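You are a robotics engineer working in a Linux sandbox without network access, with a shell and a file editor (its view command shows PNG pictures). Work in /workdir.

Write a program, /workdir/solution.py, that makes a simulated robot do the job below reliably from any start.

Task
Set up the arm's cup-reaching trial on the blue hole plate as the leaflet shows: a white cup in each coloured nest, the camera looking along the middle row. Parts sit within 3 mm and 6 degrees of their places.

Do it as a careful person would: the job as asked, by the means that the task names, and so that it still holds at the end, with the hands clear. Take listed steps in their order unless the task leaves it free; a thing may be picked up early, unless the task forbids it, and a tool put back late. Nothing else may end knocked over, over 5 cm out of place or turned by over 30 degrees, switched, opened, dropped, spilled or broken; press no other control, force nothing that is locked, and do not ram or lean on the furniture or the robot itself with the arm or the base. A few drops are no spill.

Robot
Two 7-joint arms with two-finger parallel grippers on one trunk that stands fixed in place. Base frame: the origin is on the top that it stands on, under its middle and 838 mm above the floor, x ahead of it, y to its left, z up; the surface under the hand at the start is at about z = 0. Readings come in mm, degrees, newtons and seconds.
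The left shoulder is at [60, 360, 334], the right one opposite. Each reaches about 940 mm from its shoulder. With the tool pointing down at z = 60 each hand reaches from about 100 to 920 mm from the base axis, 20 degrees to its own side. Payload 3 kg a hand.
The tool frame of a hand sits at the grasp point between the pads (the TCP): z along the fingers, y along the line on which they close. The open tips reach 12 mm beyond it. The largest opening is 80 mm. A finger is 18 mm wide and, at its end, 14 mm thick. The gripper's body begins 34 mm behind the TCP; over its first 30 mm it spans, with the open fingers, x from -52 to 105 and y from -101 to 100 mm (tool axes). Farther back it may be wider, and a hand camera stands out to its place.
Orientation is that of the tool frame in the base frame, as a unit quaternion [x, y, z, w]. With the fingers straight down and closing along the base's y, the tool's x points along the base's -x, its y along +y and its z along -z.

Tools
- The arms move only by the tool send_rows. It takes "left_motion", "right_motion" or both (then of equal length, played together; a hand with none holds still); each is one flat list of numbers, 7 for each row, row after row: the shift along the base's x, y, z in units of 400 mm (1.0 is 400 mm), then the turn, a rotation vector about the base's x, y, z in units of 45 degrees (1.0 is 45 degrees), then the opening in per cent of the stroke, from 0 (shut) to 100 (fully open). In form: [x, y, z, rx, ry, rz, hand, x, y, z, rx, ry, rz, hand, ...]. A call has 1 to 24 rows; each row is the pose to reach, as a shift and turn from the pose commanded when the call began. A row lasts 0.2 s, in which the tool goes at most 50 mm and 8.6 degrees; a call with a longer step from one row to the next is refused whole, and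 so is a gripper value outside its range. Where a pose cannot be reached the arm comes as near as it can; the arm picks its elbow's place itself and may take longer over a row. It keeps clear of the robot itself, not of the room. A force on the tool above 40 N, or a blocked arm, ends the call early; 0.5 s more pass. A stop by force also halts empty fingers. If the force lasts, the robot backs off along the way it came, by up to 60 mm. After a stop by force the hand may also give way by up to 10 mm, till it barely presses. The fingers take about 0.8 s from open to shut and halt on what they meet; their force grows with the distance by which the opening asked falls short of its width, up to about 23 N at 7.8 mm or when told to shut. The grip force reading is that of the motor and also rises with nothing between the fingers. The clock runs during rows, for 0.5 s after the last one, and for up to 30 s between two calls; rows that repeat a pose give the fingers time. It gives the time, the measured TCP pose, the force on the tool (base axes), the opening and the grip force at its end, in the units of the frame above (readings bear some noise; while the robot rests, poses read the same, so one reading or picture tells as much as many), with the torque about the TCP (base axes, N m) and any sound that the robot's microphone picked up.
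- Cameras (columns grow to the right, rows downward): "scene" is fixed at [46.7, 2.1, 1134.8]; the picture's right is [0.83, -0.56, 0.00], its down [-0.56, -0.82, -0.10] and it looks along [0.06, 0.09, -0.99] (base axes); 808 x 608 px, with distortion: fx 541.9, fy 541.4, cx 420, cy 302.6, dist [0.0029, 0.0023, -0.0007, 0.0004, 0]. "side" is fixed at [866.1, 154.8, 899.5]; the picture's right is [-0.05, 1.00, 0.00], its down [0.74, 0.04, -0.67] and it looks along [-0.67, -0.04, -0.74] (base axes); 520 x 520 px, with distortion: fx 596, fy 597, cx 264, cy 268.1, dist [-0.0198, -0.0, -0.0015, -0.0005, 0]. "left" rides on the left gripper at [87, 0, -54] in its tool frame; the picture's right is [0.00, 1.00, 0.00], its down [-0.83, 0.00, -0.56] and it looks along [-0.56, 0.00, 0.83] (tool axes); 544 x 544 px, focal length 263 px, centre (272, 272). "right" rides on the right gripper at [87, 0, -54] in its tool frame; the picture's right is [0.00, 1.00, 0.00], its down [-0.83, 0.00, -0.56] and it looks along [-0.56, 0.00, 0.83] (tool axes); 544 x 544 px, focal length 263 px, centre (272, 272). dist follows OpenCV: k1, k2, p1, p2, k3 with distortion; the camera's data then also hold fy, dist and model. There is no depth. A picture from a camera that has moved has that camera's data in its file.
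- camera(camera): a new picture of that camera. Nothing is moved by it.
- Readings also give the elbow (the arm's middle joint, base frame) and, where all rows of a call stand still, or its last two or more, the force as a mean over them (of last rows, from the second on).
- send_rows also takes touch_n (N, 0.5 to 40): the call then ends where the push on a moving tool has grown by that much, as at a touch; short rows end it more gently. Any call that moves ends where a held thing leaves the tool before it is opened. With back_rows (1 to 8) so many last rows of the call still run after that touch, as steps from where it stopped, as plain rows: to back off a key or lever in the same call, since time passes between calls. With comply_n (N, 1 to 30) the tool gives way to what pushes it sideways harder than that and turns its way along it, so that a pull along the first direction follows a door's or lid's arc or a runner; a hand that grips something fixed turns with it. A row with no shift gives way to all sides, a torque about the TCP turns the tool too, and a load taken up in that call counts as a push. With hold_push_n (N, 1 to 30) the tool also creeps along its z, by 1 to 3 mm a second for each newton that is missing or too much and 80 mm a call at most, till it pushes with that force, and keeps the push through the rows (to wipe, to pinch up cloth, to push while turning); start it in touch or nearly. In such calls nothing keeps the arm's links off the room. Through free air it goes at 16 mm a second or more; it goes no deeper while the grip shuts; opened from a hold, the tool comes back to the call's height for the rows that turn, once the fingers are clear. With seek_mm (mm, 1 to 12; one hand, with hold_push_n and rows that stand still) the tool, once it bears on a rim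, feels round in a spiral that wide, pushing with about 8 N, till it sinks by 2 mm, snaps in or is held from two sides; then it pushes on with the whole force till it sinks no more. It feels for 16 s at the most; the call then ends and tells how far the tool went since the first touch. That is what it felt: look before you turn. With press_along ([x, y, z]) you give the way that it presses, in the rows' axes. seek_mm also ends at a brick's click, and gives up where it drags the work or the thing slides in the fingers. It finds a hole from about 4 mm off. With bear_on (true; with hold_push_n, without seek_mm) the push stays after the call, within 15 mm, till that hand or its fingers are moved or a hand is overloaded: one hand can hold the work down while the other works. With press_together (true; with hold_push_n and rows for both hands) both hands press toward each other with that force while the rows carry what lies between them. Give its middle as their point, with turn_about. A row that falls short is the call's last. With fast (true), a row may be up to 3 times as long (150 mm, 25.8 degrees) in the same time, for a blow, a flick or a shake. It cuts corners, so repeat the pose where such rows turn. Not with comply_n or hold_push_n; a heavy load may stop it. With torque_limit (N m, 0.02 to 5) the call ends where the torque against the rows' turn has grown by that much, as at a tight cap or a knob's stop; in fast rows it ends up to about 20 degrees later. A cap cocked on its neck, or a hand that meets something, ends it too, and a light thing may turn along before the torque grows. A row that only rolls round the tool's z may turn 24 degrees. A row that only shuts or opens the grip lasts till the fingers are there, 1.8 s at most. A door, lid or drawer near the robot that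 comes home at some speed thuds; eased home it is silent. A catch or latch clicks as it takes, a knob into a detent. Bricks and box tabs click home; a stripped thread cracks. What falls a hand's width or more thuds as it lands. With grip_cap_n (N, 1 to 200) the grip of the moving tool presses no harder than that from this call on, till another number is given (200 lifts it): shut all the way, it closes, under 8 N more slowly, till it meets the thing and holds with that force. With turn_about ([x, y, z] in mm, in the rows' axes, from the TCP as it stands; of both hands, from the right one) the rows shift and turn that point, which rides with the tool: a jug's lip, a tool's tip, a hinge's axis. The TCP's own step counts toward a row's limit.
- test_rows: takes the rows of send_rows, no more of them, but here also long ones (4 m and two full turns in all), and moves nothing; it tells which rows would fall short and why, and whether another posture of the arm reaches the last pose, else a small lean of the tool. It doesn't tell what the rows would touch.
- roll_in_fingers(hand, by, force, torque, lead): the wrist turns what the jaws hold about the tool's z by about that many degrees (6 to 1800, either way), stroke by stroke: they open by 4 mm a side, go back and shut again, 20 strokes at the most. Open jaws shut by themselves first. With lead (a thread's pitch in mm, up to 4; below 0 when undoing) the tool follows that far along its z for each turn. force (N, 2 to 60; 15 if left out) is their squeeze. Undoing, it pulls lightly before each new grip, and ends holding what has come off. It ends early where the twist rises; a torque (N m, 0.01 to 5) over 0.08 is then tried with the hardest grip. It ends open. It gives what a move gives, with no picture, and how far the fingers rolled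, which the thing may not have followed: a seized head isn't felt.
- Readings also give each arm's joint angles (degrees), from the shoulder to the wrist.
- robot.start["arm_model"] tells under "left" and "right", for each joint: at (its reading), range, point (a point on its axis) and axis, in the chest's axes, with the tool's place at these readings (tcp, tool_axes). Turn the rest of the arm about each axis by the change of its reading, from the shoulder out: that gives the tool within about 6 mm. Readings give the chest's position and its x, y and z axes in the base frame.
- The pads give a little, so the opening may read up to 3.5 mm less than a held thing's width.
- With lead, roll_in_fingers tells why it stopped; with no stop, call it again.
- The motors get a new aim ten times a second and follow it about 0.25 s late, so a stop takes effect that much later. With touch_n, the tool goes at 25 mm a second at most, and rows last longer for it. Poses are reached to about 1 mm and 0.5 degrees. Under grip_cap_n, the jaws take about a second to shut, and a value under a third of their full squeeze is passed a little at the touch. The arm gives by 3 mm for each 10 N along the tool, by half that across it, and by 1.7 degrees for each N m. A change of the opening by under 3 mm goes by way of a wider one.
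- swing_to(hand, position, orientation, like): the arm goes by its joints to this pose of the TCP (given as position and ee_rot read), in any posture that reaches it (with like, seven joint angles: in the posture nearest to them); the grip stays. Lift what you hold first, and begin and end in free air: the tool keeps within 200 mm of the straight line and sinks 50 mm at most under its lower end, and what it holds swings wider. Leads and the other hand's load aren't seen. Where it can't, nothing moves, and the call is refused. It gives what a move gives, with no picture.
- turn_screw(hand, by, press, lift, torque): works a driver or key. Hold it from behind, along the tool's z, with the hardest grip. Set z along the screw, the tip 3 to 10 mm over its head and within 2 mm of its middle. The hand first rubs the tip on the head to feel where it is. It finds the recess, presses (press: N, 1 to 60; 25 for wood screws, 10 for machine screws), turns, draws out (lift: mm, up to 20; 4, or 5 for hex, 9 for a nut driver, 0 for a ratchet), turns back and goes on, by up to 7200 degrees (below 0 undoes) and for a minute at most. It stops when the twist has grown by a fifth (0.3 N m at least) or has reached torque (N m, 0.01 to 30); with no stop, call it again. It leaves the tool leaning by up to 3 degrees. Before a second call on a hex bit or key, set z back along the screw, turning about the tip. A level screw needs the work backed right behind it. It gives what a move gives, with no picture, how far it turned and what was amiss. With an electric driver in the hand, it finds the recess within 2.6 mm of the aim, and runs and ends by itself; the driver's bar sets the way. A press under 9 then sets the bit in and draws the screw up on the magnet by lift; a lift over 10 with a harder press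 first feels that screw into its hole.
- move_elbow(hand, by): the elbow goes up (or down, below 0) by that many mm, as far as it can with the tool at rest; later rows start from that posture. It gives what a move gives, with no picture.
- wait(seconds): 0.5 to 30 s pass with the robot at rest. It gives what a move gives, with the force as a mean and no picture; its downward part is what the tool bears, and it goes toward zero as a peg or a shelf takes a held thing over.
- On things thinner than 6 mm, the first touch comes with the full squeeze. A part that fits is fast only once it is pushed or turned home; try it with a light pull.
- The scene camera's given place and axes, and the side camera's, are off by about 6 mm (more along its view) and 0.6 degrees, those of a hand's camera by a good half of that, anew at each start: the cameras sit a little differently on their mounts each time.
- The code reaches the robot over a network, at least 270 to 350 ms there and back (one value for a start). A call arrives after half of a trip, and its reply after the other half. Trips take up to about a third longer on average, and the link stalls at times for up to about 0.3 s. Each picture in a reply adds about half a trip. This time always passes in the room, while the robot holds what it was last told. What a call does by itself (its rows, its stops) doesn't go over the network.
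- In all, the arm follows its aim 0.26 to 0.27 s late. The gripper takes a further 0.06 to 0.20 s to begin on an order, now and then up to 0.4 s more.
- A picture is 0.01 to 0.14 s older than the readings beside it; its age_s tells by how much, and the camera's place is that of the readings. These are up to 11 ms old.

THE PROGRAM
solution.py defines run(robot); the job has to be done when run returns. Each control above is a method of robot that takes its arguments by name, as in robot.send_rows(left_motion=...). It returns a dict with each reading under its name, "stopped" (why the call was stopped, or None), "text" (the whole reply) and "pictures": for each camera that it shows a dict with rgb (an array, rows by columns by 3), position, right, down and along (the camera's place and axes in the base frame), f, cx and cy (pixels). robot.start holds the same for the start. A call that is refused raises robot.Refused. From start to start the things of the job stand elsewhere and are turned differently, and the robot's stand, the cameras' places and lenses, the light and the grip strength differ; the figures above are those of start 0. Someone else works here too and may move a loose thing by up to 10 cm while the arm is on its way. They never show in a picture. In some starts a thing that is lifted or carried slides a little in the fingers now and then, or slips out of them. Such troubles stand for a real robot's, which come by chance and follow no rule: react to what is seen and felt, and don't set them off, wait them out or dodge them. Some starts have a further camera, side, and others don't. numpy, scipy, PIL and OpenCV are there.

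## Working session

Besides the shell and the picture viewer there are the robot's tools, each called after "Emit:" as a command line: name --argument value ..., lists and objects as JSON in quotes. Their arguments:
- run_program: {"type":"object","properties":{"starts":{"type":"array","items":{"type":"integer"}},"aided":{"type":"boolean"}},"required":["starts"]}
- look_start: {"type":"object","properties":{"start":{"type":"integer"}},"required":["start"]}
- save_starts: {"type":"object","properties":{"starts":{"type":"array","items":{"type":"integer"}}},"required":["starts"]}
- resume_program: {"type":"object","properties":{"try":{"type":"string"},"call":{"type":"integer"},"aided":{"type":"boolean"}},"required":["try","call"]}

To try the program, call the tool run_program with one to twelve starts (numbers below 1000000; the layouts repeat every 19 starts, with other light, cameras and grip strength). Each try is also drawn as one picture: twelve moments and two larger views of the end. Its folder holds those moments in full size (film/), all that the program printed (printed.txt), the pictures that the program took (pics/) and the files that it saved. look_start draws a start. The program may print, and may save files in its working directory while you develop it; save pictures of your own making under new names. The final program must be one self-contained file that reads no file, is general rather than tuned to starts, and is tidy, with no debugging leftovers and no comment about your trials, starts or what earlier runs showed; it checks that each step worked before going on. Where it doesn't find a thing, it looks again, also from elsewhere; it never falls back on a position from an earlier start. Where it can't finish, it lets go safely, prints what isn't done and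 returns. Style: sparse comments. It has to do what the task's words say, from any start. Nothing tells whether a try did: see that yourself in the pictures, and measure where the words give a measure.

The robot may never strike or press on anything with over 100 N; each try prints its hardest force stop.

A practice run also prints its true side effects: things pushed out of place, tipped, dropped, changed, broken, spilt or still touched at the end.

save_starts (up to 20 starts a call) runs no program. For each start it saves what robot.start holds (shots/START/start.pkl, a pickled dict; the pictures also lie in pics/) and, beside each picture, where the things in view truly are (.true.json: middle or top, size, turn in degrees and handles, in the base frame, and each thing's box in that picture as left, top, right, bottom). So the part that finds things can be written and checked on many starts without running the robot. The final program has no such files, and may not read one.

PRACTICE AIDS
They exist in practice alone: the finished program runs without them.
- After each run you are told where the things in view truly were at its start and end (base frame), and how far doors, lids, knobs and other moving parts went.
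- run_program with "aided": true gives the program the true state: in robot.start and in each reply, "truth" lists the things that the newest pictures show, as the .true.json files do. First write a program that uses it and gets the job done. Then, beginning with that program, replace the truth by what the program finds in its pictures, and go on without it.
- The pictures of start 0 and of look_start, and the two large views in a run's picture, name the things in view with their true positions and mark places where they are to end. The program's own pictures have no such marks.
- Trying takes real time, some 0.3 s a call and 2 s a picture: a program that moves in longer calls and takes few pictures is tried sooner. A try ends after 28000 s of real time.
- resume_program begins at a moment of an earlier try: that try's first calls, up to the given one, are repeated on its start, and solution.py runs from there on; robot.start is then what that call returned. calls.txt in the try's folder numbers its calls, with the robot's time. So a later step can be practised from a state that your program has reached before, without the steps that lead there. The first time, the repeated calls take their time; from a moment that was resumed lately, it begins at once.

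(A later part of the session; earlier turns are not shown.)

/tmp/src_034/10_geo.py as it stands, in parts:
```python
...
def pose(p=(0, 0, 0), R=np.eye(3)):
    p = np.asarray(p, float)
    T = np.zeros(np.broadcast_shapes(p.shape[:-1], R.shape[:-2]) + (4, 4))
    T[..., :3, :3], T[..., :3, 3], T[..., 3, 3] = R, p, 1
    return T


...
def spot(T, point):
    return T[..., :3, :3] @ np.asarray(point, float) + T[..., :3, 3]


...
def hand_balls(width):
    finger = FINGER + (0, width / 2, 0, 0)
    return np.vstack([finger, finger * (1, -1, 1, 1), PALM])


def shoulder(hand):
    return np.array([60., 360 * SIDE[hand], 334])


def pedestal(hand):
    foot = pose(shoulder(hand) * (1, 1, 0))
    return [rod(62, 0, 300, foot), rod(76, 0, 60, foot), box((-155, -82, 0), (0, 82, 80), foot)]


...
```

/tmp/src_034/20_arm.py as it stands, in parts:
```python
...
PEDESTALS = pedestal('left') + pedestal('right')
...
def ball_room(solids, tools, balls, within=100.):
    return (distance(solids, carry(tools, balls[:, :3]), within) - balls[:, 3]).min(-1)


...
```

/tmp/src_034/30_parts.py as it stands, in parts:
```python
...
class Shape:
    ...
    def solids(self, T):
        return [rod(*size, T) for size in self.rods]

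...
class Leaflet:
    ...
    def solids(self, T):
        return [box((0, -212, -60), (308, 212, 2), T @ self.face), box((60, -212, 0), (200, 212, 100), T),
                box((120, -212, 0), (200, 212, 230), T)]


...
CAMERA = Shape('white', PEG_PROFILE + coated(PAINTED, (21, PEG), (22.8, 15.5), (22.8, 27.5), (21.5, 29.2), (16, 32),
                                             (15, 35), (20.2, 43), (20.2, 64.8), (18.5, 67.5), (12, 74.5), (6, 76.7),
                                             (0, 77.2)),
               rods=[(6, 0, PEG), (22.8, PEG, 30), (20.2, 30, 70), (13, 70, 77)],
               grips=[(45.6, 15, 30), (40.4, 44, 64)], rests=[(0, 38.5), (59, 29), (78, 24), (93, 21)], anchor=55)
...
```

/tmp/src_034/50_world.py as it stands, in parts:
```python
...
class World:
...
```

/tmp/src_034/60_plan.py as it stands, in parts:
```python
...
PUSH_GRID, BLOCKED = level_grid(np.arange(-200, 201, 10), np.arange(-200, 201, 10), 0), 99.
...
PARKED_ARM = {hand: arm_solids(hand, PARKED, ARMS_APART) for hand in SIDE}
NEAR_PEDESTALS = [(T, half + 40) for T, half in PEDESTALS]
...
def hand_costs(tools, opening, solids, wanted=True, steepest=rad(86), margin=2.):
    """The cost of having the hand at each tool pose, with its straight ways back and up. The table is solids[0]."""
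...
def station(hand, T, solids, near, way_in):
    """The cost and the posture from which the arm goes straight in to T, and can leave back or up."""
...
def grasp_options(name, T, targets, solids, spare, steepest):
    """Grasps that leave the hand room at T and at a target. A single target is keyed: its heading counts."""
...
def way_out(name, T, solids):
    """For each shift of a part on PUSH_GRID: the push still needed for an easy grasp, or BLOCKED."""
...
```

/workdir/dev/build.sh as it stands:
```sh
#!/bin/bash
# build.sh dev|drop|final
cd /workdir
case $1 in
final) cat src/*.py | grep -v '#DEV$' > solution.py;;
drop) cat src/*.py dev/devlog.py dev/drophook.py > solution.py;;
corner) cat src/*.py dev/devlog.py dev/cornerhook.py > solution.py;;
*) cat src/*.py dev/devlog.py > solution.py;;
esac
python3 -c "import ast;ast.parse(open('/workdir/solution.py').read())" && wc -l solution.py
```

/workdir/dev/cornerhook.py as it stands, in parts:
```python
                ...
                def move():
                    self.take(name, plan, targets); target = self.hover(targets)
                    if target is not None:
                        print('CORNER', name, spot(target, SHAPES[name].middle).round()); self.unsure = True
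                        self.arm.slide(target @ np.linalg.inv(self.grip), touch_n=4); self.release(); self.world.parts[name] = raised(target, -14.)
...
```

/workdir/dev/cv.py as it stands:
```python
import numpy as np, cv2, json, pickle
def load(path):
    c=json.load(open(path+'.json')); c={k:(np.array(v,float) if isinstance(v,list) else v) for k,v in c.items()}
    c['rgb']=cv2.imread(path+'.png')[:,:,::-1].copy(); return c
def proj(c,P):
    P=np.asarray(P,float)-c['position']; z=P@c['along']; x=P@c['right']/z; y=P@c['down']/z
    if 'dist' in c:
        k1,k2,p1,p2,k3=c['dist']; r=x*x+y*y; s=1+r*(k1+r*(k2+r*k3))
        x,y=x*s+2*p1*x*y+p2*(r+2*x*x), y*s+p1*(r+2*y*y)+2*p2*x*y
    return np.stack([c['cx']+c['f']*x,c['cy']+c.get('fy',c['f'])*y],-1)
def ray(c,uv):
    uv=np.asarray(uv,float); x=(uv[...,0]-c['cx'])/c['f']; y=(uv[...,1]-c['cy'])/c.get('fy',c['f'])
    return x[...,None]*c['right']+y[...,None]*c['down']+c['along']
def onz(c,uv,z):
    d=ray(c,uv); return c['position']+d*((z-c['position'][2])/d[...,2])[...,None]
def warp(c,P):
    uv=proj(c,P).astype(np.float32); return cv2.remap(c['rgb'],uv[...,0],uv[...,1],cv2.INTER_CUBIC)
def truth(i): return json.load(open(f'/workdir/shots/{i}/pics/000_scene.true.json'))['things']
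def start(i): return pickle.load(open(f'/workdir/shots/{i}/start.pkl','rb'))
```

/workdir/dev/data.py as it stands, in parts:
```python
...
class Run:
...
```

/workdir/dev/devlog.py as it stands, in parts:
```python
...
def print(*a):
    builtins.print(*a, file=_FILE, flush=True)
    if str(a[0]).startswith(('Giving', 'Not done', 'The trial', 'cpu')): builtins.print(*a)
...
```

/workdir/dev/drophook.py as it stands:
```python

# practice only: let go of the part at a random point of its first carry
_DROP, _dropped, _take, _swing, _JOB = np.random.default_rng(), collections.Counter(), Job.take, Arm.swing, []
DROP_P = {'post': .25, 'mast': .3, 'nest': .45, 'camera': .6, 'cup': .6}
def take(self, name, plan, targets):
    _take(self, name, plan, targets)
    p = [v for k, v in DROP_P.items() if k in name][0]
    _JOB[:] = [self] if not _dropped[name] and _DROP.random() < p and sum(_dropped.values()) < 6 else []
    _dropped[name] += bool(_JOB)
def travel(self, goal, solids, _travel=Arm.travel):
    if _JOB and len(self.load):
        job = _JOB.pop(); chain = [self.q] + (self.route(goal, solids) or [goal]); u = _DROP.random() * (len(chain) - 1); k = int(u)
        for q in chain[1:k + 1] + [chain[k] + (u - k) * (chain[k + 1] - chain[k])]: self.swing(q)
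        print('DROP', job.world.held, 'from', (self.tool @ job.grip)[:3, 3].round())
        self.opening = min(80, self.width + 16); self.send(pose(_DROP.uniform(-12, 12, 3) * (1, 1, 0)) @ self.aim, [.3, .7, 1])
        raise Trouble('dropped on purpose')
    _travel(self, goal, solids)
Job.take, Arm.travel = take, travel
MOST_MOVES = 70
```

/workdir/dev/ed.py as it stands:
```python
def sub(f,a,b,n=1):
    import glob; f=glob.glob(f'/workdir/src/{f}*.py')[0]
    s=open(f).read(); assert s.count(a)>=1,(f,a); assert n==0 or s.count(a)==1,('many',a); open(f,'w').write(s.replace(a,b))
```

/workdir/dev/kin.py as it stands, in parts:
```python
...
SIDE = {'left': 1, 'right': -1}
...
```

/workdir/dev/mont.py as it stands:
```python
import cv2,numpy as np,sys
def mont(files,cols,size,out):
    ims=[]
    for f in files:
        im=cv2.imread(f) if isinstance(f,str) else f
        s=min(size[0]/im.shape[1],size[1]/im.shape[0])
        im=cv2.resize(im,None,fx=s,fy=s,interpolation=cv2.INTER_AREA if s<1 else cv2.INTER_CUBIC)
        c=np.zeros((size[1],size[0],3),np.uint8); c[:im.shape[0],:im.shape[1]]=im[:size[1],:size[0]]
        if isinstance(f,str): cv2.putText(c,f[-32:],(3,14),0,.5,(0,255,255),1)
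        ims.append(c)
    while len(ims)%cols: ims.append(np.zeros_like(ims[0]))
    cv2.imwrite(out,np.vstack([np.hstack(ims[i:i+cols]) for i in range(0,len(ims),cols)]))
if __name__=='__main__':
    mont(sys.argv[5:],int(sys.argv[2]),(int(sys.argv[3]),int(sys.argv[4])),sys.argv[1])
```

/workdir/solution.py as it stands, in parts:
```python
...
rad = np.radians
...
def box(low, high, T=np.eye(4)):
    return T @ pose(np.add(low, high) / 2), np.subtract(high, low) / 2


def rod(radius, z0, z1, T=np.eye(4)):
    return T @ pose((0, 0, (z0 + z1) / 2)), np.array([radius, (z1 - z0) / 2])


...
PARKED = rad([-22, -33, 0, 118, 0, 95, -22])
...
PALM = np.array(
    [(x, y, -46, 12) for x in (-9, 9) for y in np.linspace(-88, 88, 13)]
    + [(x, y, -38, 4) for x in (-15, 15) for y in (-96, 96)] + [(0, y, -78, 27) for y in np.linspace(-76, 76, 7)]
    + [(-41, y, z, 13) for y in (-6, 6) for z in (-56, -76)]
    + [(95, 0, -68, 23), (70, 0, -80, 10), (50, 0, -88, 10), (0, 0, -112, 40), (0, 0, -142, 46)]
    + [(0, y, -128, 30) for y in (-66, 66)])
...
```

```bash
cd /workdir/dev; export OMP_NUM_THREADS=1 OPENBLAS_NUM_THREADS=1; cat data.py | head -40; grep -n -i "MOVE\|PUSH\|camera" ../runs/034_start1004/log.txt | tail -30; cat > z1.py <<'EOF'
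from data import *
R=Run('034_start1004')
for k in (9,52,65):
    l=R.L[k]; W=World(); W.plate,W.leaflet,W.parts=l['plate'],l['leaflet'],dict(l['parts']); T=W.parts['camera']
    print(k,spot(T,CAMERA.middle).round(),'axis',T[:3,2].round(2),'lens',-T[:3,1].round(2))
    S=W.solids('camera'); g=grasp_options('camera',T,T[None],S,8,rad(86)); print(len(g))
    if not g: continue
    tools=np.array([T@x.hold for x in g]); ped=ball_room(PEDESTALS,tools,PALM); bx=np.array([ball_room([box((-155,-78,0),(80,78,152),pose((60,360,0)))],t,hand_balls(x.width+8)) for t,x in zip(tools,g)])
    pk=ball_room(PARKED_ARM['left'],tools,PALM)
    print('ped ok',(ped>45).sum(),'box ok',(bx>14).sum(),'parked ok',(pk>10).sum())
    for h in SIDE: print(h,sorted([(round(float(station(h,t,S,PARKED,backed)[0]+x.cost),1),round(float(b))) for t,x,b in zip(tools,g,bx)])[:10])
EOF
python3 z1.py
```

```text
import sys,glob,pickle,json,time,os; sys.path.insert(0,'/workdir/dev')
import numpy as np, cv2
from cv import load, truth
from mont import mont
np.set_printoptions(suppress=True,precision=2,linewidth=190)
for f in sorted(glob.glob(os.environ.get('SRC','/workdir/src')+'/*.py')): exec(compile(open(f).read(),f,'exec'))
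def survey_dir(i): return f'/workdir/data/{i}'
def fake_arm(h,q):
    a=Arm.__new__(Arm); a.hand=h; a.q=q; return a
def survey(i):
    d=survey_dir(i); L=pickle.load(open(d+'/log.pkl','rb'))
    fs=sorted(f[:-4] for f in glob.glob(d+'/pics/*.png') if ('left' in f or 'right' in f) and '/000_' not in f)
    V=[]
    for f,l in zip(fs,L):
        p=load(f); o='left' if l[0]=='right' else 'right'
        v=View(p,l[0],l[3],np.eye(4),arm_solids(l[0],l[1])[:12]+arm_solids(o,l[4])); v.rgb=p['rgb']; V.append(v)
    return V
def world(i):
    W=World()
    W.views=survey(i)
    W.find_furniture(); return W
def calibrated(i):
    W=world(i); return W.views,W.plate,W.mounts
class Run:
    def __init__(self,name):
        self.d=glob.glob(f'/workdir/runs/{name}')[0]; self.L=pickle.load(open(self.d+'/log.pkl','rb'))
        self.fs=sorted(f[:-4] for f in glob.glob(self.d+'/pics/*.png') if ('left' in f[-10:] or 'right' in f[-10:]) and '/000_' not in f)
    def view(self,k,mount=None):
        l=self.L[k]; p=load(self.fs[k]); h=l['hand']
        v=View(p,h,l['width'],l['mount'] if mount is None else mount,arm_solids(h,l['q'])[:12]+arm_solids(OTHER[h],l['other_q'])); v.rgb=p['rgb']; return v
    def world(self,k,views=()):
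        l=self.L[k]; W=World(); W.plate,W.leaflet,W.parts,W.held=l['plate'],l['leaflet'],dict(l['parts']),l['held']
        for m in self.L[:k:-1]+self.L[:k+1]:
            if m['plate'] is not None: W.mounts[m['hand']]=m['mount']
        W.views=[self.view(j,W.mounts[self.L[j]['hand']]) for j in views]
        return W
def draw(v,shape,T,size=260,gamma=.8,marks=True):
    uv=v.project(spot(T,shape.middle)[None])[0]; d=np.linalg.norm(v.place[:3,3]-spot(T,shape.middle)); r=max(shape.length/2+12,42)*263/d*1.25; s=size/2/r
    A=np.array([[s,0,size/2-s*uv[0]],[0,s,size/2-s*uv[1]]]); im=cv2.warpAffine(v.rgb[:,:,::-1].copy(),A,(size,size),flags=cv2.INTER_CUBIC); im=np.uint8(255*(im/255.)**gamma)
    p,w,q,_=shape.outline(spot(np.linalg.inv(T),v.place[:3,3]))
33:found camera 0.59 [230.  310.1  21.8] 93.0
35:MOVE tall post left 2.1 to [262.  25.  31.] 2 hold [-7. -0. 42.] 90.0 open 40
54:MOVE tall post left 5.9 to [ 365. -100.    4.] 24 hold [-4.  0. 63.] 40.0 open 40
75:MOVE medium post left 1.0 to [365.  10.   4.] 24 hold [ 0.  0. 43.] 0.0 open 40
100:MOVE short post left 1.6 to [255. -46.   4.] 24 hold [ 0.  0. 40.] 0.0 open 40
120:MOVE mast left 1.2 to [310. 119.   4.] 24 hold [  0.   0. 103.] 0.0 open 40
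145:MOVE red nest left 1.4 to [255. -46.  34.] 24 hold [ 0.  0. 22.] 10.0 open 66
174:again camera 0.59 [0.1 0.3 0.2] [ 0. -0.  0.]
185:MOVE red nest left 2.4 to [255. -46.  34.] 24 hold [ 0.  0. 22.] 10.0 open 66
206:MOVE yellow nest left 2.8 to [365.  10.  59.] 24 hold [ 0.  0. 25.] 10.0 open 66
228:MOVE green nest left 1.5 to [ 365. -100.   84.] 24 hold [ 0.  0. 22.] 10.0 open 66
248:MOVE camera left 15.3 to [ 375. -328.   24.] 1 hold [-4. -3. 22.] 130.0 open 59.6
254:   track camera 0.5 [0.5 0.4 0. ] <--
258:the camera did not come up
289:found camera 0.65 [160.6 288.1  22.8] 93.0
290:MOVE cup 3 right 2.9 to [ 130. -156.    0.] 120 hold [ 0.  0. 41.] 20.0 open 66
295:   track camera 0.51 [-0.  -1.9  0. ] 
312:PUSH camera right [215. 320.  27.] [-32. -18.   0.] 30.0
317:   track camera 0.45 [2.  0.9 0. ] <--
341:again camera 0.66 [ 3.8 -0.2 -0.4] [-5. -6.  5.]
349:Giving up: I find no way to grasp the camera.
350:Not done: camera, cup, cup, cup
9 [230. 310.  22.] axis [ 0.03  1.   -0.06] lens [ 0.91 -0.01  0.41]
48
ped ok 2 box ok 0 parked ok 6
left [(12.1, 4), (12.9, 4), (inf, -39), (inf, -39), (inf, -38), (inf, -38), (inf, -36), (inf, -36), (inf, -32), (inf, -32)]
right [(11.1, 4), (12.2, 4), (inf, -39), (inf, -39), (inf, -38), (inf, -38), (inf, -36), (inf, -36), (inf, -32), (inf, -32)]Traceback (most recent call last):
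  File "/workdir/dev/z1.py", line 4, in <module>
    l=R.L[k]; W=World(); W.plate,W.leaflet,W.parts=l['plate'],l['leaflet'],dict(l['parts']); T=W.parts['camera']
                                                                                               ~~~~~~~^^^^^^^^^^
KeyError: 'camera'
```

```bash
cd /workdir/dev; export OMP_NUM_THREADS=1 OPENBLAS_NUM_THREADS=1; cat simall.sh wide.sh; ls /tmp/*.txt; cat mock.py; sed -n 246,262p ../runs/034_start1004/log.txt; cat ../runs/03[12]_start1004/printed.txt; grep -n "short\|meet" ../runs/03[12]_start1004/calls.txt | head
```

```text
#!/bin/bash
cd /workdir/dev; export OMP_NUM_THREADS=1 OPENBLAS_NUM_THREADS=1
(timeout 1500 python3 sim.py 0 1 2 3 4 5 6 7 8 9 > /tmp/a.txt 2>&1 & timeout 1500 python3 sim.py 10 11 12 13 14 15 16 17 18 > /tmp/b.txt 2>&1; wait); cat /tmp/a.txt /tmp/b.txt | cut -c1-260
#!/bin/bash
# wide.sh "name:lean" a b  -> one line per seed, 2 at a time
cd /workdir/dev; export OMP_NUM_THREADS=1 OPENBLAS_NUM_THREADS=1 WIDE=1
seq $2 $(($3-1)) | xargs -P2 -I{} bash -c "echo {} \$(timeout 700 python3 -u sim.py drop '${1%:*}' ${1#*:} {} \$(({}+1)) 2>&1 | cut -c1-330)"
/tmp/a.txt
/tmp/a2.txt
/tmp/b.txt
/tmp/b2.txt
/tmp/drops.txt
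/tmp/jit.txt
/tmp/r1.txt
/tmp/r2.txt
/tmp/s10.txt
/tmp/s32.txt
/tmp/s35.txt
/tmp/w4.txt
/tmp/w_all.txt
/tmp/w_cam.txt
/tmp/w_cup.txt
/tmp/xa.txt
/tmp/xb.txt
"""kinematic stand-in for the robot"""
import numpy as np, pickle
from scipy.spatial.transform import Rotation as Rot
class Mock:
    class Refused(Exception): pass
    def __init__(s, G, i, verbose=False):
        s.G=G; s.start=pickle.load(open(f'/workdir/shots/{i}/start.pkl','rb')); s.t=0; s.v=verbose; s.n=0
        s.q={h:np.radians(s.start[h+'_joint angles']) for h in ('left','right')}; s.w={h:80. for h in s.q}; s.held={h:0 for h in s.q}
    def reply(s,**k):
        r=dict(stopped=None,time=s.t,pictures={},text=''); s.n+=1
        for h,q in s.q.items():
            T=s.G['frames'](h,q)[7]; r[h+'_position']=T[:3,3].tolist(); r[h+'_ee_rot']=Rot.from_matrix(T[:3,:3]).as_quat().tolist(); r[h+'_joint angles']=np.degrees(q).tolist(); r[h+'_width']=max(s.w[h],s.held[h])
        r.update(k); return r
    def swing_to(s,hand,position,orientation,like):
        q=np.radians(like); s.t+=1.2+np.abs(q-s.q[hand]).max()/np.radians(40); s.q[hand]=q
        if s.v: print('  swing',hand,np.round(position),np.round(like))
        return s.reply()
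    def send_rows(s,left_motion=None,right_motion=None,**k):
        h='left' if left_motion else 'right'; rows=np.array(left_motion or right_motion).reshape(-1,7); assert len(rows)<=24
        d=np.diff(np.vstack([np.zeros(7),rows]),axis=0)
        assert np.linalg.norm(d[:,:3],axis=1).max()*400<=50 and np.linalg.norm(d[:,3:6],axis=1).max()*45<=8.6
        z=np.vstack([np.zeros(7),rows]); n=len(rows); rows=np.stack([np.interp(np.arange(1,3*n+1)/3,np.arange(n+1),c) for c in z.T],1); rows[:,6]=z[-1,6]
        T=s.G['frames'](h,s.q[h])[7]; path=s.G['pose'](T[:3,3]+rows[:,:3]*400,Rot.from_rotvec(rows[:,3:6]*np.pi/4).as_matrix()@T[:3,:3])
        Q=s.G['follow'](h,s.q[h][None],np.concatenate([path,path[-1:]]))[0]
        if s.G['limit_room'](Q).min()<0: print('   MOCK: rows out of reach',h,np.degrees(s.q[h]).round())
        else: s.q[h]=Q[-1]
        s.w[h]=rows[-1,6]*.8
        s.t+=.9+max(.2*n,np.linalg.norm(rows[-1,:3])*400/25 if 'touch_n' in k else 0)
        return s.reply()
    def camera(s,camera): s.t+=.5; return dict(pictures={})
   track yellow nest 0.65 [ 0.  -0.1  0. ] 
   track green nest 0.56 [ 0.4 -0.3  0. ] <--
MOVE camera left 15.3 to [ 375. -328.   24.] 1 hold [-4. -3. 22.] 130.0 open 59.6
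  395s left swing  at [371.8 221.9 136. ] off [ 0.1  0.1 -0.1] 0.3 w 80.1 F [-0.1, 0.2, 0.2] 
  398s left swing  at [267.  304.5  87. ] off [ 0.3  0.1 -0.5] 0.1 w 80.1 F [0.0, -0.2, 0.2] 
  400s left swing  at [243.3 250.8  82.8] off [0.  0.  0.7] 0.1 w 80.1 F [0.0, 0.8, -0.5] 
  401s left rows  at [243.4 250.8  82.7] off [0.1 0.  0.6] 0.2 w 60.1 F [-1.4, -0.6, -0.7] 
   picture 43 [309.86   9.5    0.  ] [1.4 1.9 1.2]
   track camera 0.5 [0.5 0.4 0. ] <--
  406s left rows touch at [230.7 294.5  27.8] off [-0.6  0.8 -0.1] 0.1 w 60.1 F [0.2, 0.4, -0.5] 
  408s left rows grip_ at [230.5 294.4  27.7] off [-0.8  0.7 -0.2] 0.2 w 44.5 F [0.9, -0.8, 0.1] 
  410s left rows  at [230.2 292.2  88.3] off [-1.1 -1.5  0.4] 0.1 w 0.0 F [-0.9, -0.5, -0.6] 
the camera did not come up
  412s left rows grip_ at [230.2 292.2  88.2] off [-1.1 -1.5  0.3] 0.1 w 60.3 F [0.3, -0.9, -0.2] 
  413s left rows  at [229.6 292.  133.3] off [-0.6 -0.2  0.1] 0.3 w 60.3 F [-0.1, 0.1, 0.1] 
  416s left swing  at [150.1 191.5 155.5] off [-0.1 -0.5  0.1] 0.3 w 60.3 F [0.5, -0.5, -0.1] 
  418s left swing  at [355.3  89.6 302.2] off [ 0.3 -0.4  0.2] 0.3 w 60.3 F [-0.2, 0.2, -0.5] 
the medium post did not come up
the hand met something on its way to the camera
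The trial is set up.
```

```bash
cd /workdir/dev; export OMP_NUM_THREADS=1 OPENBLAS_NUM_THREADS=1; time ./simall.sh
```

```text
0 ok 338s cpu 22 tp:l3.2 mp:l2.3*90 mp:l6.4 sp:l1.5 mm:l1.2 rn:r3.4 yn:r3.7 gn:r3.2 cc:r2.6 cc:r1.0 c2:r1.0 c3:r1.1 c1:l1.8 []
1 ok 294s cpu 23 tp:l1.5 mp:l0.9 sp:l1.8 mm:l1.3 rn:l2.3 yn:l3.3 gn:l2.5 cc:r3.1 c3:r1.1 c2:r1.4 c1:r1.6 []
2 ok 284s cpu 21 tp:l0.9 mp:l0.4 sp:l2.2 mm:l1.2 rn:r2.5 yn:r2.7 gn:r2.3 cc:r1.3 c3:r2.4 c2:r1.4 c1:r1.7 []
3 ok 335s cpu 26 tp:l1.7 mp:r4.5 sp:l5.2 mm:l2.5 yn:l6.1 rn:r2.9 gn:l3.3 cc:r4.1 c2:r1.5 c3:l3.0 c1:l1.3 []
4 ok 291s cpu 22 tp:l6.6 mp:l0.9 sp:l1.2 mm:l1.2 rn:l2.7 yn:l2.0 gn:l4.1 cc:l1.7 c2:l1.5 c3:l1.6 c1:l1.8 []
5 ok 306s cpu 23 tp:l1.9 mp:l0.9 sp:l1.4 mm:l1.2 rn:r5.2 yn:r1.6 gn:l2.5 cc:l3.0 c2:l1.2 c3:r2.8 c1:r1.7 []
6 ok 295s cpu 21 tp:r2.0 mp:l4.2 sp:l1.2 mm:l1.2 rn:l2.6 yn:l1.8 gn:r3.4 cc:r2.1 c3:r1.2 c1:r1.5 c2:r1.3 []
7 ok 320s cpu 24 tp:l1.0 mp:l1.1 sp:l1.4 mm:l1.2 rn:l2.0 yn:l1.6 gn:l2.4 cc:l5.0 cc:l1.7 c3:r3.3 c2:r1.7 c1:r1.6 []
8 ok 305s cpu 21 tp:l1.1 mp:l0.6 sp:l1.9 mm:l1.2 rn:r5.3 yn:l2.2 gn:l2.4 cc:l5.6 cc:l2.1 c3:l1.3 c1:l0.7 c2:l1.2 []
9 ok 292s cpu 21 tp:l0.9 mp:l0.4 sp:l1.7 mm:l1.2 rn:l1.4 yn:r5.3 gn:r3.0 cc:r3.3 c2:r0.8 c1:r1.5 c3:r1.9 []
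10 ok 343s cpu 28 tp:l1.7*90 tp:l6.1 mp:l1.5 sp:l2.9*90 sp:r7.1 mm:r1.4 rn:r2.9 yn:r1.5 gn:r2.3 cc:l2.7 c2:l1.3 c1:l1.5 c3:r3.1 []
11 ok 314s cpu 29 tp:l0.8 mp:l1.0 sp:l1.2 mm:l1.2 rn:l1.4 yn:l3.1 gn:r2.8 cc:r6.2 cc:r0.8 c2:r1.2 c3:r1.8 c1:r1.7 []
12 ok 298s cpu 19 tp:l0.9 mp:r5.2 sp:l2.7 mm:l1.3 rn:l1.4 yn:r3.2 gn:r3.0 cc:r2.4 c2:r0.9 c1:r1.5 c3:r1.5 []
13 ok 337s cpu 23 tp:l2.9*90 tp:l6.1 mp:l1.0 sp:l2.8 mm:l1.0 rn:r4.4 yn:r1.6 gn:l2.3 cc:l2.2 c3:r4.1 c1:r1.5 c2:r2.2 []
14 ok 296s cpu 22 tp:l1.4 mp:l0.4 sp:l1.1 mm:l1.2 rn:l1.4 yn:r3.0 gn:l2.3 cc:r3.2 c3:l4.6 c2:l1.4 c1:l1.8 []
15 ok 323s cpu 24 tp:l0.9 mp:l4.4 sp:l1.6 mm:l1.3 rn:l1.4 yn:l2.7 gn:r2.5 cc:l7.5 cc:r1.8 c1:r1.2 c2:r1.1 c3:r2.1 []
16 ok 355s cpu 39 tp:l1.8*90 tp:l5.8 mp:l1.0 sp:l1.6 mm:l1.2 rn:l1.5 yn:l2.4 gn:l1.6 cc:r10.9*93 cc:r5.7 cc:r1.6 c2:r1.3 c1:r1.4 c3:r3.4 []
17 ok 285s cpu 20 tp:l1.0 mp:l0.8 sp:l1.6 mm:l1.2 rn:l1.5 yn:l2.0 gn:l1.8 cc:l7.5 c2:r2.2 c3:r1.9 c1:r1.6 []
18 ok 287s cpu 18 tp:l1.1 mp:l3.3 sp:l1.7 mm:l1.4 rn:l2.3 yn:r2.9 gn:r1.4 cc:r1.9 c2:r2.2 c1:l1.8 c3:l4.6 []
real	3m44.737s
user	7m19.015s
sys	0m3.206s
```

```bash
cd /workdir/dev; export OMP_NUM_THREADS=1 OPENBLAS_NUM_THREADS=1; cp /tmp/a.txt /tmp/a_034.txt; cp /tmp/b.txt /tmp/b_034.txt; cat ed.py; grep -n "PEDESTALS\|pedestal" ../src/*.py; cat > e1.py <<'EOF'
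from ed import sub
sub('10','''def frames(hand, q):''','''def keep_out(hand):
    """The room round a pedestal that the controller lets no hand into."""
    foot = pose(shoulder(hand) * (1, 1, 0))
    return [box((-164, -87, 0), (89, 87, 161), foot), rod(105, 161, 345, foot)]


def frames(hand, q):''')
sub('20',"PEDESTALS = pedestal('left') + pedestal('right')\n","PEDESTALS, KEEP_OUT = pedestal('left') + pedestal('right'), keep_out('left') + keep_out('right')\n")
sub('20',"ball_room(PEDESTALS, links[7], PALM) - 45,","ball_room(KEEP_OUT, links[7], PALM) - 1,")
sub('60',"NEAR_PEDESTALS = [(T, half + 40) for T, half in PEDESTALS]\n","")
sub('60',"ball_room(solids[1:], move(","ball_room(solids[1:] + KEEP_OUT, move(")
sub('60',"tools = tools[hand_costs(tools, opening, solids[:1], steepest=rad(46)) < np.inf]","tools = tools[ball_room(solids[:1], tools, hand_balls(opening)) > 2.4] if len(tools) else tools")
sub('60',"solids + NEAR_PEDESTALS, least","solids, least")
EOF
python3 e1.py; (python3 sim.py -v 16 > /tmp/s16.txt 2>&1 & python3 sim.py -v run 034_start1004 53 > /tmp/s53.txt 2>&1; wait); cut -c1-250 /tmp/s16.txt /tmp/s53.txt
```

```text
def sub(f,a,b,n=1):
    import glob; f=glob.glob(f'/workdir/src/{f}*.py')[0]
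    s=open(f).read(); assert s.count(a)>=1,(f,a); assert n==0 or s.count(a)==1,('many',a); open(f,'w').write(s.replace(a,b))
../src/10_geo.py:147:def pedestal(hand):
../src/20_arm.py:5:PEDESTALS = pedestal('left') + pedestal('right')
../src/20_arm.py:31:        (distance(pedestal(hand), centres[..., FOREARM, :]) - ARM_RADII[FOREARM]).min(-1) - 35,
../src/20_arm.py:32:        ball_room(PEDESTALS, links[7], PALM) - 45,
../src/20_arm.py:41:    solids = ([ball(r, c) for r, c in zip(ARM_RADII, arm_centres(hand, links))] + pedestal(hand)
../src/50_world.py:84:        return fixtures(self.plate) + walls(self.plate) + PEDESTALS + self.stand() + self.loose_solids(without)
../src/50_world.py:97:        return TRUNK + PEDESTALS + self.stand() + self.loose_solids(without) + berth
../src/60_plan.py:10:NEAR_PEDESTALS = [(T, half + 40) for T, half in PEDESTALS]
../src/60_plan.py:185:            least = np.minimum(least, hand_costs(shifts @ tool, opening, solids + NEAR_PEDESTALS, least > enough))
../src/60_plan.py:190:    free = ball_room(solids + PEDESTALS, shifts @ raised(T, 2.), balls) > -1.5
MOVE tall post left 1.8 to [263.  25.  31.] 2 hold [-7.  0. 50.] 90.0 open 40
MOVE tall post left 5.8 to [ 365. -100.    4.] 24 hold [-4.  0. 63.] 40.0 open 40
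MOVE medium post left 1.0 to [365.  10.   4.] 24 hold [ 0.  0. 43.] 0.0 open 40
MOVE short post left 1.6 to [255. -45.   4.] 24 hold [ 0.  0. 40.] 0.0 open 40
MOVE mast left 1.2 to [310. 120.   4.] 24 hold [  0.   0. 103.] 0.0 open 40
MOVE red nest left 1.5 to [255. -45.  34.] 24 hold [ 0.  0. 25.] 10.0 open 66
MOVE yellow nest left 2.4 to [365.  10.  59.] 24 hold [-2.  0. 21.] 30.0 open 66
MOVE green nest left 1.6 to [ 365. -100.   84.] 24 hold [ 0.  0. 22.] 0.0 open 66
PUSH camera right [198. 307.  45.] [62.  0.  0.] 30.0
MOVE camera right 5.0 to [ 347. -375.   24.] 1 hold [-4. -2. 22.] 90.0 open 59.6
MOVE camera right 5.1 to [310. 120. 119.] 24 hold [ 0.  0. 22.] 70.0 open 59.6
MOVE camera right 1.6 to [310. 120. 119.] 1 hold [ 0.  0. 56.] 0.0 open 54.4
MOVE cup 2 right 1.3 to [255. -45.  54.] 24 hold [ 0.  0. 37.] 10.0 open 66
MOVE cup 1 right 1.4 to [365.  10.  79.] 24 hold [ 0.  0. 37.] 0.0 open 66
MOVE cup 3 right 2.0 to [ 365. -100.  104.] 24 hold [ 0.  0. 37.] 20.0 open 66
16 ok 397s cpu 45 tp:l1.8*90 tp:l5.8 mp:l1.0 sp:l1.6 mm:l1.2 rn:l1.5 yn:l2.4 gn:l1.6 PUSH-cc:r[62.  0.]z45l30 cc:r5.0*93 cc:r5.1 cc:r1.6 c2:r1.3 c1:r1.4 c3:r2.0 []
PUSH camera right [201. 325.  47.] [-26. -26.   0.] 45.0
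MOVE cup 3 right 3.7 to [ 130. -156.    0.] 120 hold [ 0.  0. 41.] 20.0 open 66
16 STUCK I find no way to grasp the camera 46s cpu 34 PUSH-cc:r[-26. -26.]z47l45 c3:r3.7*0 []
```

```bash
cd /workdir/dev; export OMP_NUM_THREADS=1 OPENBLAS_NUM_THREADS=1; cat > z2.py <<'EOF'
from data import *
R=Run('034_start1004')
l=R.L[53]; W=World(); W.plate,W.leaflet,W.parts=l['plate'],l['leaflet'],dict(l['parts']); T=W.parts['camera']
print(spot(T,CAMERA.middle).round(),'axis',T[:3,2].round(2),'lens',-T[:3,1].round(2)); print({n:t[:2,3].round() for n,t in W.parts.items()})
for wo in ((),('cup 3',)):
    C=way_out('camera',T,W.solids('camera',*wo))
    print('     ',' '.join(f'{y:4.0f}' for y in PUSH_GRID[0,6:34,1]+288))
    for i in range(10,33): print(f'{PUSH_GRID[i,0,0]+160:5.0f}',' '.join('   #' if c==99 else '   ?' if c>97 else f'{c:4.1f}' for c in C[i,6:34]))
EOF
python3 z2.py
```

```text
[161. 288.  23.] axis [ 0.75  0.66 -0.06] lens [-0.66  0.75 -0.06]
{'cup 1': array([381., 334.]), 'cup 2': array([103.,  83.]), 'cup 3': array([ 83., 209.]), 'tall post': array([ 365., -100.]), 'medium post': array([365.,  10.]), 'short post': array([255., -46.]), 'mast': array([310., 119.]), 'red nest': array([255., -46.]), 'yellow nest': array([365.,  10.]), 'green nest': array([ 365., -100.]), 'camera': array([132., 263.])}
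       148  158  168  178  188  198  208  218  228  238  248  258  268  278  288  298  308  318  328  338  348  358  368  378  388  398  408  418
   60  0.8    #    #    #    #    #    #    #    #    #    #    #    #    #    #    #    #    #    #    #    #    #    #    #    #    #    #    #
   70  1.3    #    #    #    #    #    #    #    #    #    #    #    #    #    #    #    #    #    #    #    #    #    #    #    #    #    #    #
   80    #    #    #    #    #    #    #    #    #    #    #    #    #    #    #    #    #    #    #    #    #    #    #    #    #    #    #    #
   90  2.8    #    #    #    #    #    #    #    #    #    #    #    #    #    #    #    #    #    #    #    #    #    #    #    #    #    #    #
  100  2.3    #    #    #    #    #    #    #    #    #    #    #    #    #    #    #    #    #    #    #    #    #    #    #    #    #    #    #
  110  1.8  2.3    #    #    #    #    #    #    #    #    #    #    #    #    #    #    #    #    #    #    #    #    #    #    #    #    #    #
  120  1.3  1.8  2.3  3.3    #    #    #    #    #    #    #    ?    ?    #    #    #    #    #    #    #    #    #    #    #    #    #    #    #
  130  0.8  1.3  1.8  2.3  2.8    #    #    #    #    #    #    ?    ?    ?    #    #    #    #    #    #    #    #    #    #    #    #    #    #
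  140  0.4  0.9  1.4  1.9  1.9  2.4    ?    ?    ?    ?    ?    ?    ?    ?    ?    ?    #    #    #    #    #    #    #    #    #    #    #    #
  150  0.5  0.4  0.9  0.9  1.4  1.4    #    #    #    ?    ?    ?    ?    ?    ?    ?    ?    #    #    #    #    #    #    #    #    #    #    #
  160  0.3  0.4  0.4  0.9  0.9  0.9    #    #    #    #    ?    ?    ?    ?    ?    ?    ?    ?    ?    #    #    #    #    #    #    #    #    #
  170  0.2  0.2  0.5  0.4  0.4    #    #    #    #    #    #  5.0    ?    ?    ?    ?    ?    ?    ?    ?    ?    ?    ?    ?    ?    ?    ?    #
  180  0.2  0.2  0.5  0.1  0.4    #    #    #    #    #    #    #  4.5    ?    ?    ?    ?    ?    ?    ?    ?    ?    ?    ?    ?    ?    ?    #
  190  0.2  0.2  0.5  0.0  0.0    #    #    #    #    #    #    #    #  4.0  4.5  5.0  5.5  6.0  6.5  7.0  7.5  8.0  8.5  9.0  9.5 10.0 10.5    #
  200  0.4  0.4  0.4  0.3  0.2    #    #    #    #    #    #    #    #  3.0  3.5  4.0  4.5  5.0  5.5  6.0  6.5  7.0  7.5  8.0  8.5  9.0  9.5    #
  210  0.9  0.9  0.8  0.7  0.7    #    #    #    #    #    #    #    #  2.5  2.5  2.5  2.7  2.5  2.5  3.0  3.5  3.8  3.3  2.8  2.3  1.8  2.3    #
  220    #  1.3  1.2  1.2  1.2    #    #    #    #    #    #    #    #  2.2  2.0  2.2  2.0  2.0  1.6  1.6  1.6  1.6  2.0  1.5  1.7  1.2  1.3    #
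  230    #    #  1.7  1.5  1.7    #    #    #    #    #    #    #    #  1.7  1.7  1.5  1.5  1.1  1.1  1.1  1.1  1.2  1.3  1.2  1.0  1.2  0.7    #
  240    #    #    #  1.5  1.9    #    #    #    #    #    #    #    #  1.7  1.2  1.2  1.0  0.7  0.6  0.6  0.7  0.8  0.7  0.8  0.7  0.5  0.7    #
  250    #    #    #  2.0  2.0    #    #    #    #    #    #    #    #  1.6  1.2  0.7  0.7  0.5  0.5  0.5  0.2  0.2  0.2  0.2  0.2  0.6  0.4    #
  260    #    #    #  2.5  2.5    #    #    #    #    #    #    #    #  1.5  1.1  0.7  0.2  0.2  0.2  0.2  0.2  0.2  0.3  0.2  0.2  0.6  0.4    #
  270    #    #    #  3.0  3.0    #    #    #    #    #    #    #    #  1.2  1.0  0.6  0.2  0.2  0.2  0.2  0.2  0.2  0.2  0.2  0.2  0.2  0.4    #
  280    #    #    #  3.5  3.5    #    #    #    #    #    #    #    #  1.0  0.8  0.6  0.2  0.2  0.2  0.2  0.2  0.2  0.2  0.2  0.2  0.2  0.3    #
       148  158  168  178  188  198  208  218  228  238  248  258  268  278  288  298  308  318  328  338  348  358  368  378  388  398  408  418
   60  0.8  0.8  0.1  0.0  0.0  1.5  3.0  5.0  6.0    ?    #    #    #    #    #    #    #    #    #    #    #    #    #    #    #    #    #    #
   70  1.3  0.6  0.8  0.0  0.0  1.0  2.5  4.5  5.5    ?    #    #    #    #    #    #    #    #    #    #    #    #    #    #    #    #    #    #
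   80  1.1  1.1  0.9  0.4  0.3  0.5  2.0  4.0  5.0    ?    ?    #    #    #    #    #    #    #    #    #    #    #    #    #    #    #    #    #
   90  1.2  1.1  0.8  0.3  0.8  1.0  1.5  3.5  4.5    ?    ?    #    #    #    #    #    #    #    #    #    #    #    #    #    #    #    #    #
  100  1.1  0.7  0.6  0.4  0.5  1.0  1.5  3.0  4.0    ?    ?    ?    #    #    #    #    #    #    #    #    #    #    #    #    #    #    #    #
  110  0.6  0.9  0.2  0.1  0.5  1.0  1.5  2.5  3.5    ?    ?    ?    #    #    #    #    #    #    #    #    #    #    #    #    #    #    #    #
  120  0.8  0.1  0.3  0.2  1.0  1.0  1.5  2.0  3.0    ?    ?    ?    ?    #    #    #    #    #    #    #    #    #    #    #    #    #    #    #
  130  0.0  0.0  0.0  0.2  0.7  1.2  1.5  1.9  2.5  3.5    ?    ?    ?    ?    #    #    #    #    #    #    #    #    #    #    #    #    #    #
  140  0.2  0.0  0.0  0.2  0.7  1.2  1.4  2.0  2.4  3.0    ?    ?    ?    ?    ?    ?    #    #    #    #    #    #    #    #    #    #    #    #
  150  0.2  0.4  0.3  0.1  0.7  0.9    #    #    #  2.9  3.5    ?    ?    ?    ?    ?    ?    #    #    #    #    #    #    #    #    #    #    #
  160  0.2  0.2  0.0  0.0  0.4  0.9    #    #    #    #  3.4  4.0    ?    ?    ?    ?    ?    ?    ?    #    #    #    #    #    #    #    #    #
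  170  0.2  0.2  0.5  0.0  0.4    #    #    #    #    #    #  3.9  4.5    ?    ?    ?    ?    ?    ?    ?    ?    ?    ?    ?    ?    ?    ?    #
  180  0.2  0.2  0.5  0.1  0.3    #    #    #    #    #    #    #  4.4  5.0    ?    ?    ?    ?    ?    ?    ?    ?    ?    ?    ?    ?    ?    #
  190  0.2  0.2  0.5  0.0  0.0    #    #    #    #    #    #    #    #  4.0  4.5  5.0  5.5  6.0  6.5  7.0  7.5  8.0  8.5  9.0  9.5 10.0 10.5    #
  200  0.4  0.4  0.4  0.3  0.2    #    #    #    #    #    #    #    #  3.0  3.5  4.0  4.5  5.0  5.5  6.0  6.5  7.0  7.5  8.0  8.5  9.0  9.5    #
  210  0.6  0.8  0.8  0.8  0.7    #    #    #    #    #    #    #    #  2.5  2.5  2.5  2.7  2.5  2.5  3.0  3.5  3.8  3.3  2.8  2.3  1.8  2.3    #
  220    #  1.1  1.1  1.1  1.2    #    #    #    #    #    #    #    #  2.2  2.0  2.2  2.0  2.0  1.6  1.6  1.6  1.6  2.0  1.5  1.7  1.2  1.3    #
  230    #    #  1.5  1.5  1.6    #    #    #    #    #    #    #    #  1.7  1.7  1.5  1.5  1.1  1.1  1.1  1.1  1.2  1.3  1.2  1.0  1.2  0.7    #
  240    #    #    #  1.5  1.9    #    #    #    #    #    #    #    #  1.7  1.2  1.2  1.0  0.7  0.6  0.6  0.7  0.8  0.7  0.8  0.7  0.5  0.7    #
  250    #    #    #  2.0  2.0    #    #    #    #    #    #    #    #  1.6  1.2  0.7  0.7  0.5  0.5  0.5  0.2  0.2  0.2  0.2  0.2  0.6  0.4    #
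  260    #    #    #  2.5  2.5    #    #    #    #    #    #    #    #  1.5  1.1  0.7  0.2  0.2  0.2  0.2  0.2  0.2  0.3  0.2  0.2  0.6  0.4    #
  270    #    #    #  3.0  3.0    #    #    #    #    #    #    #    #  1.2  1.0  0.6  0.2  0.2  0.2  0.2  0.2  0.2  0.2  0.2  0.2  0.2  0.4    #
  280    #    #    #  3.5  3.5    #    #    #    #    #    #    #    #  1.0  0.8  0.6  0.2  0.2  0.2  0.2  0.2  0.2  0.2  0.2  0.2  0.2  0.3    #
```

```bash
cd /workdir; dev/build.sh dev; cd dev; (nohup ./simall.sh > /tmp/simall.txt 2>&1 &)
```

```text
1921 solution.py
```

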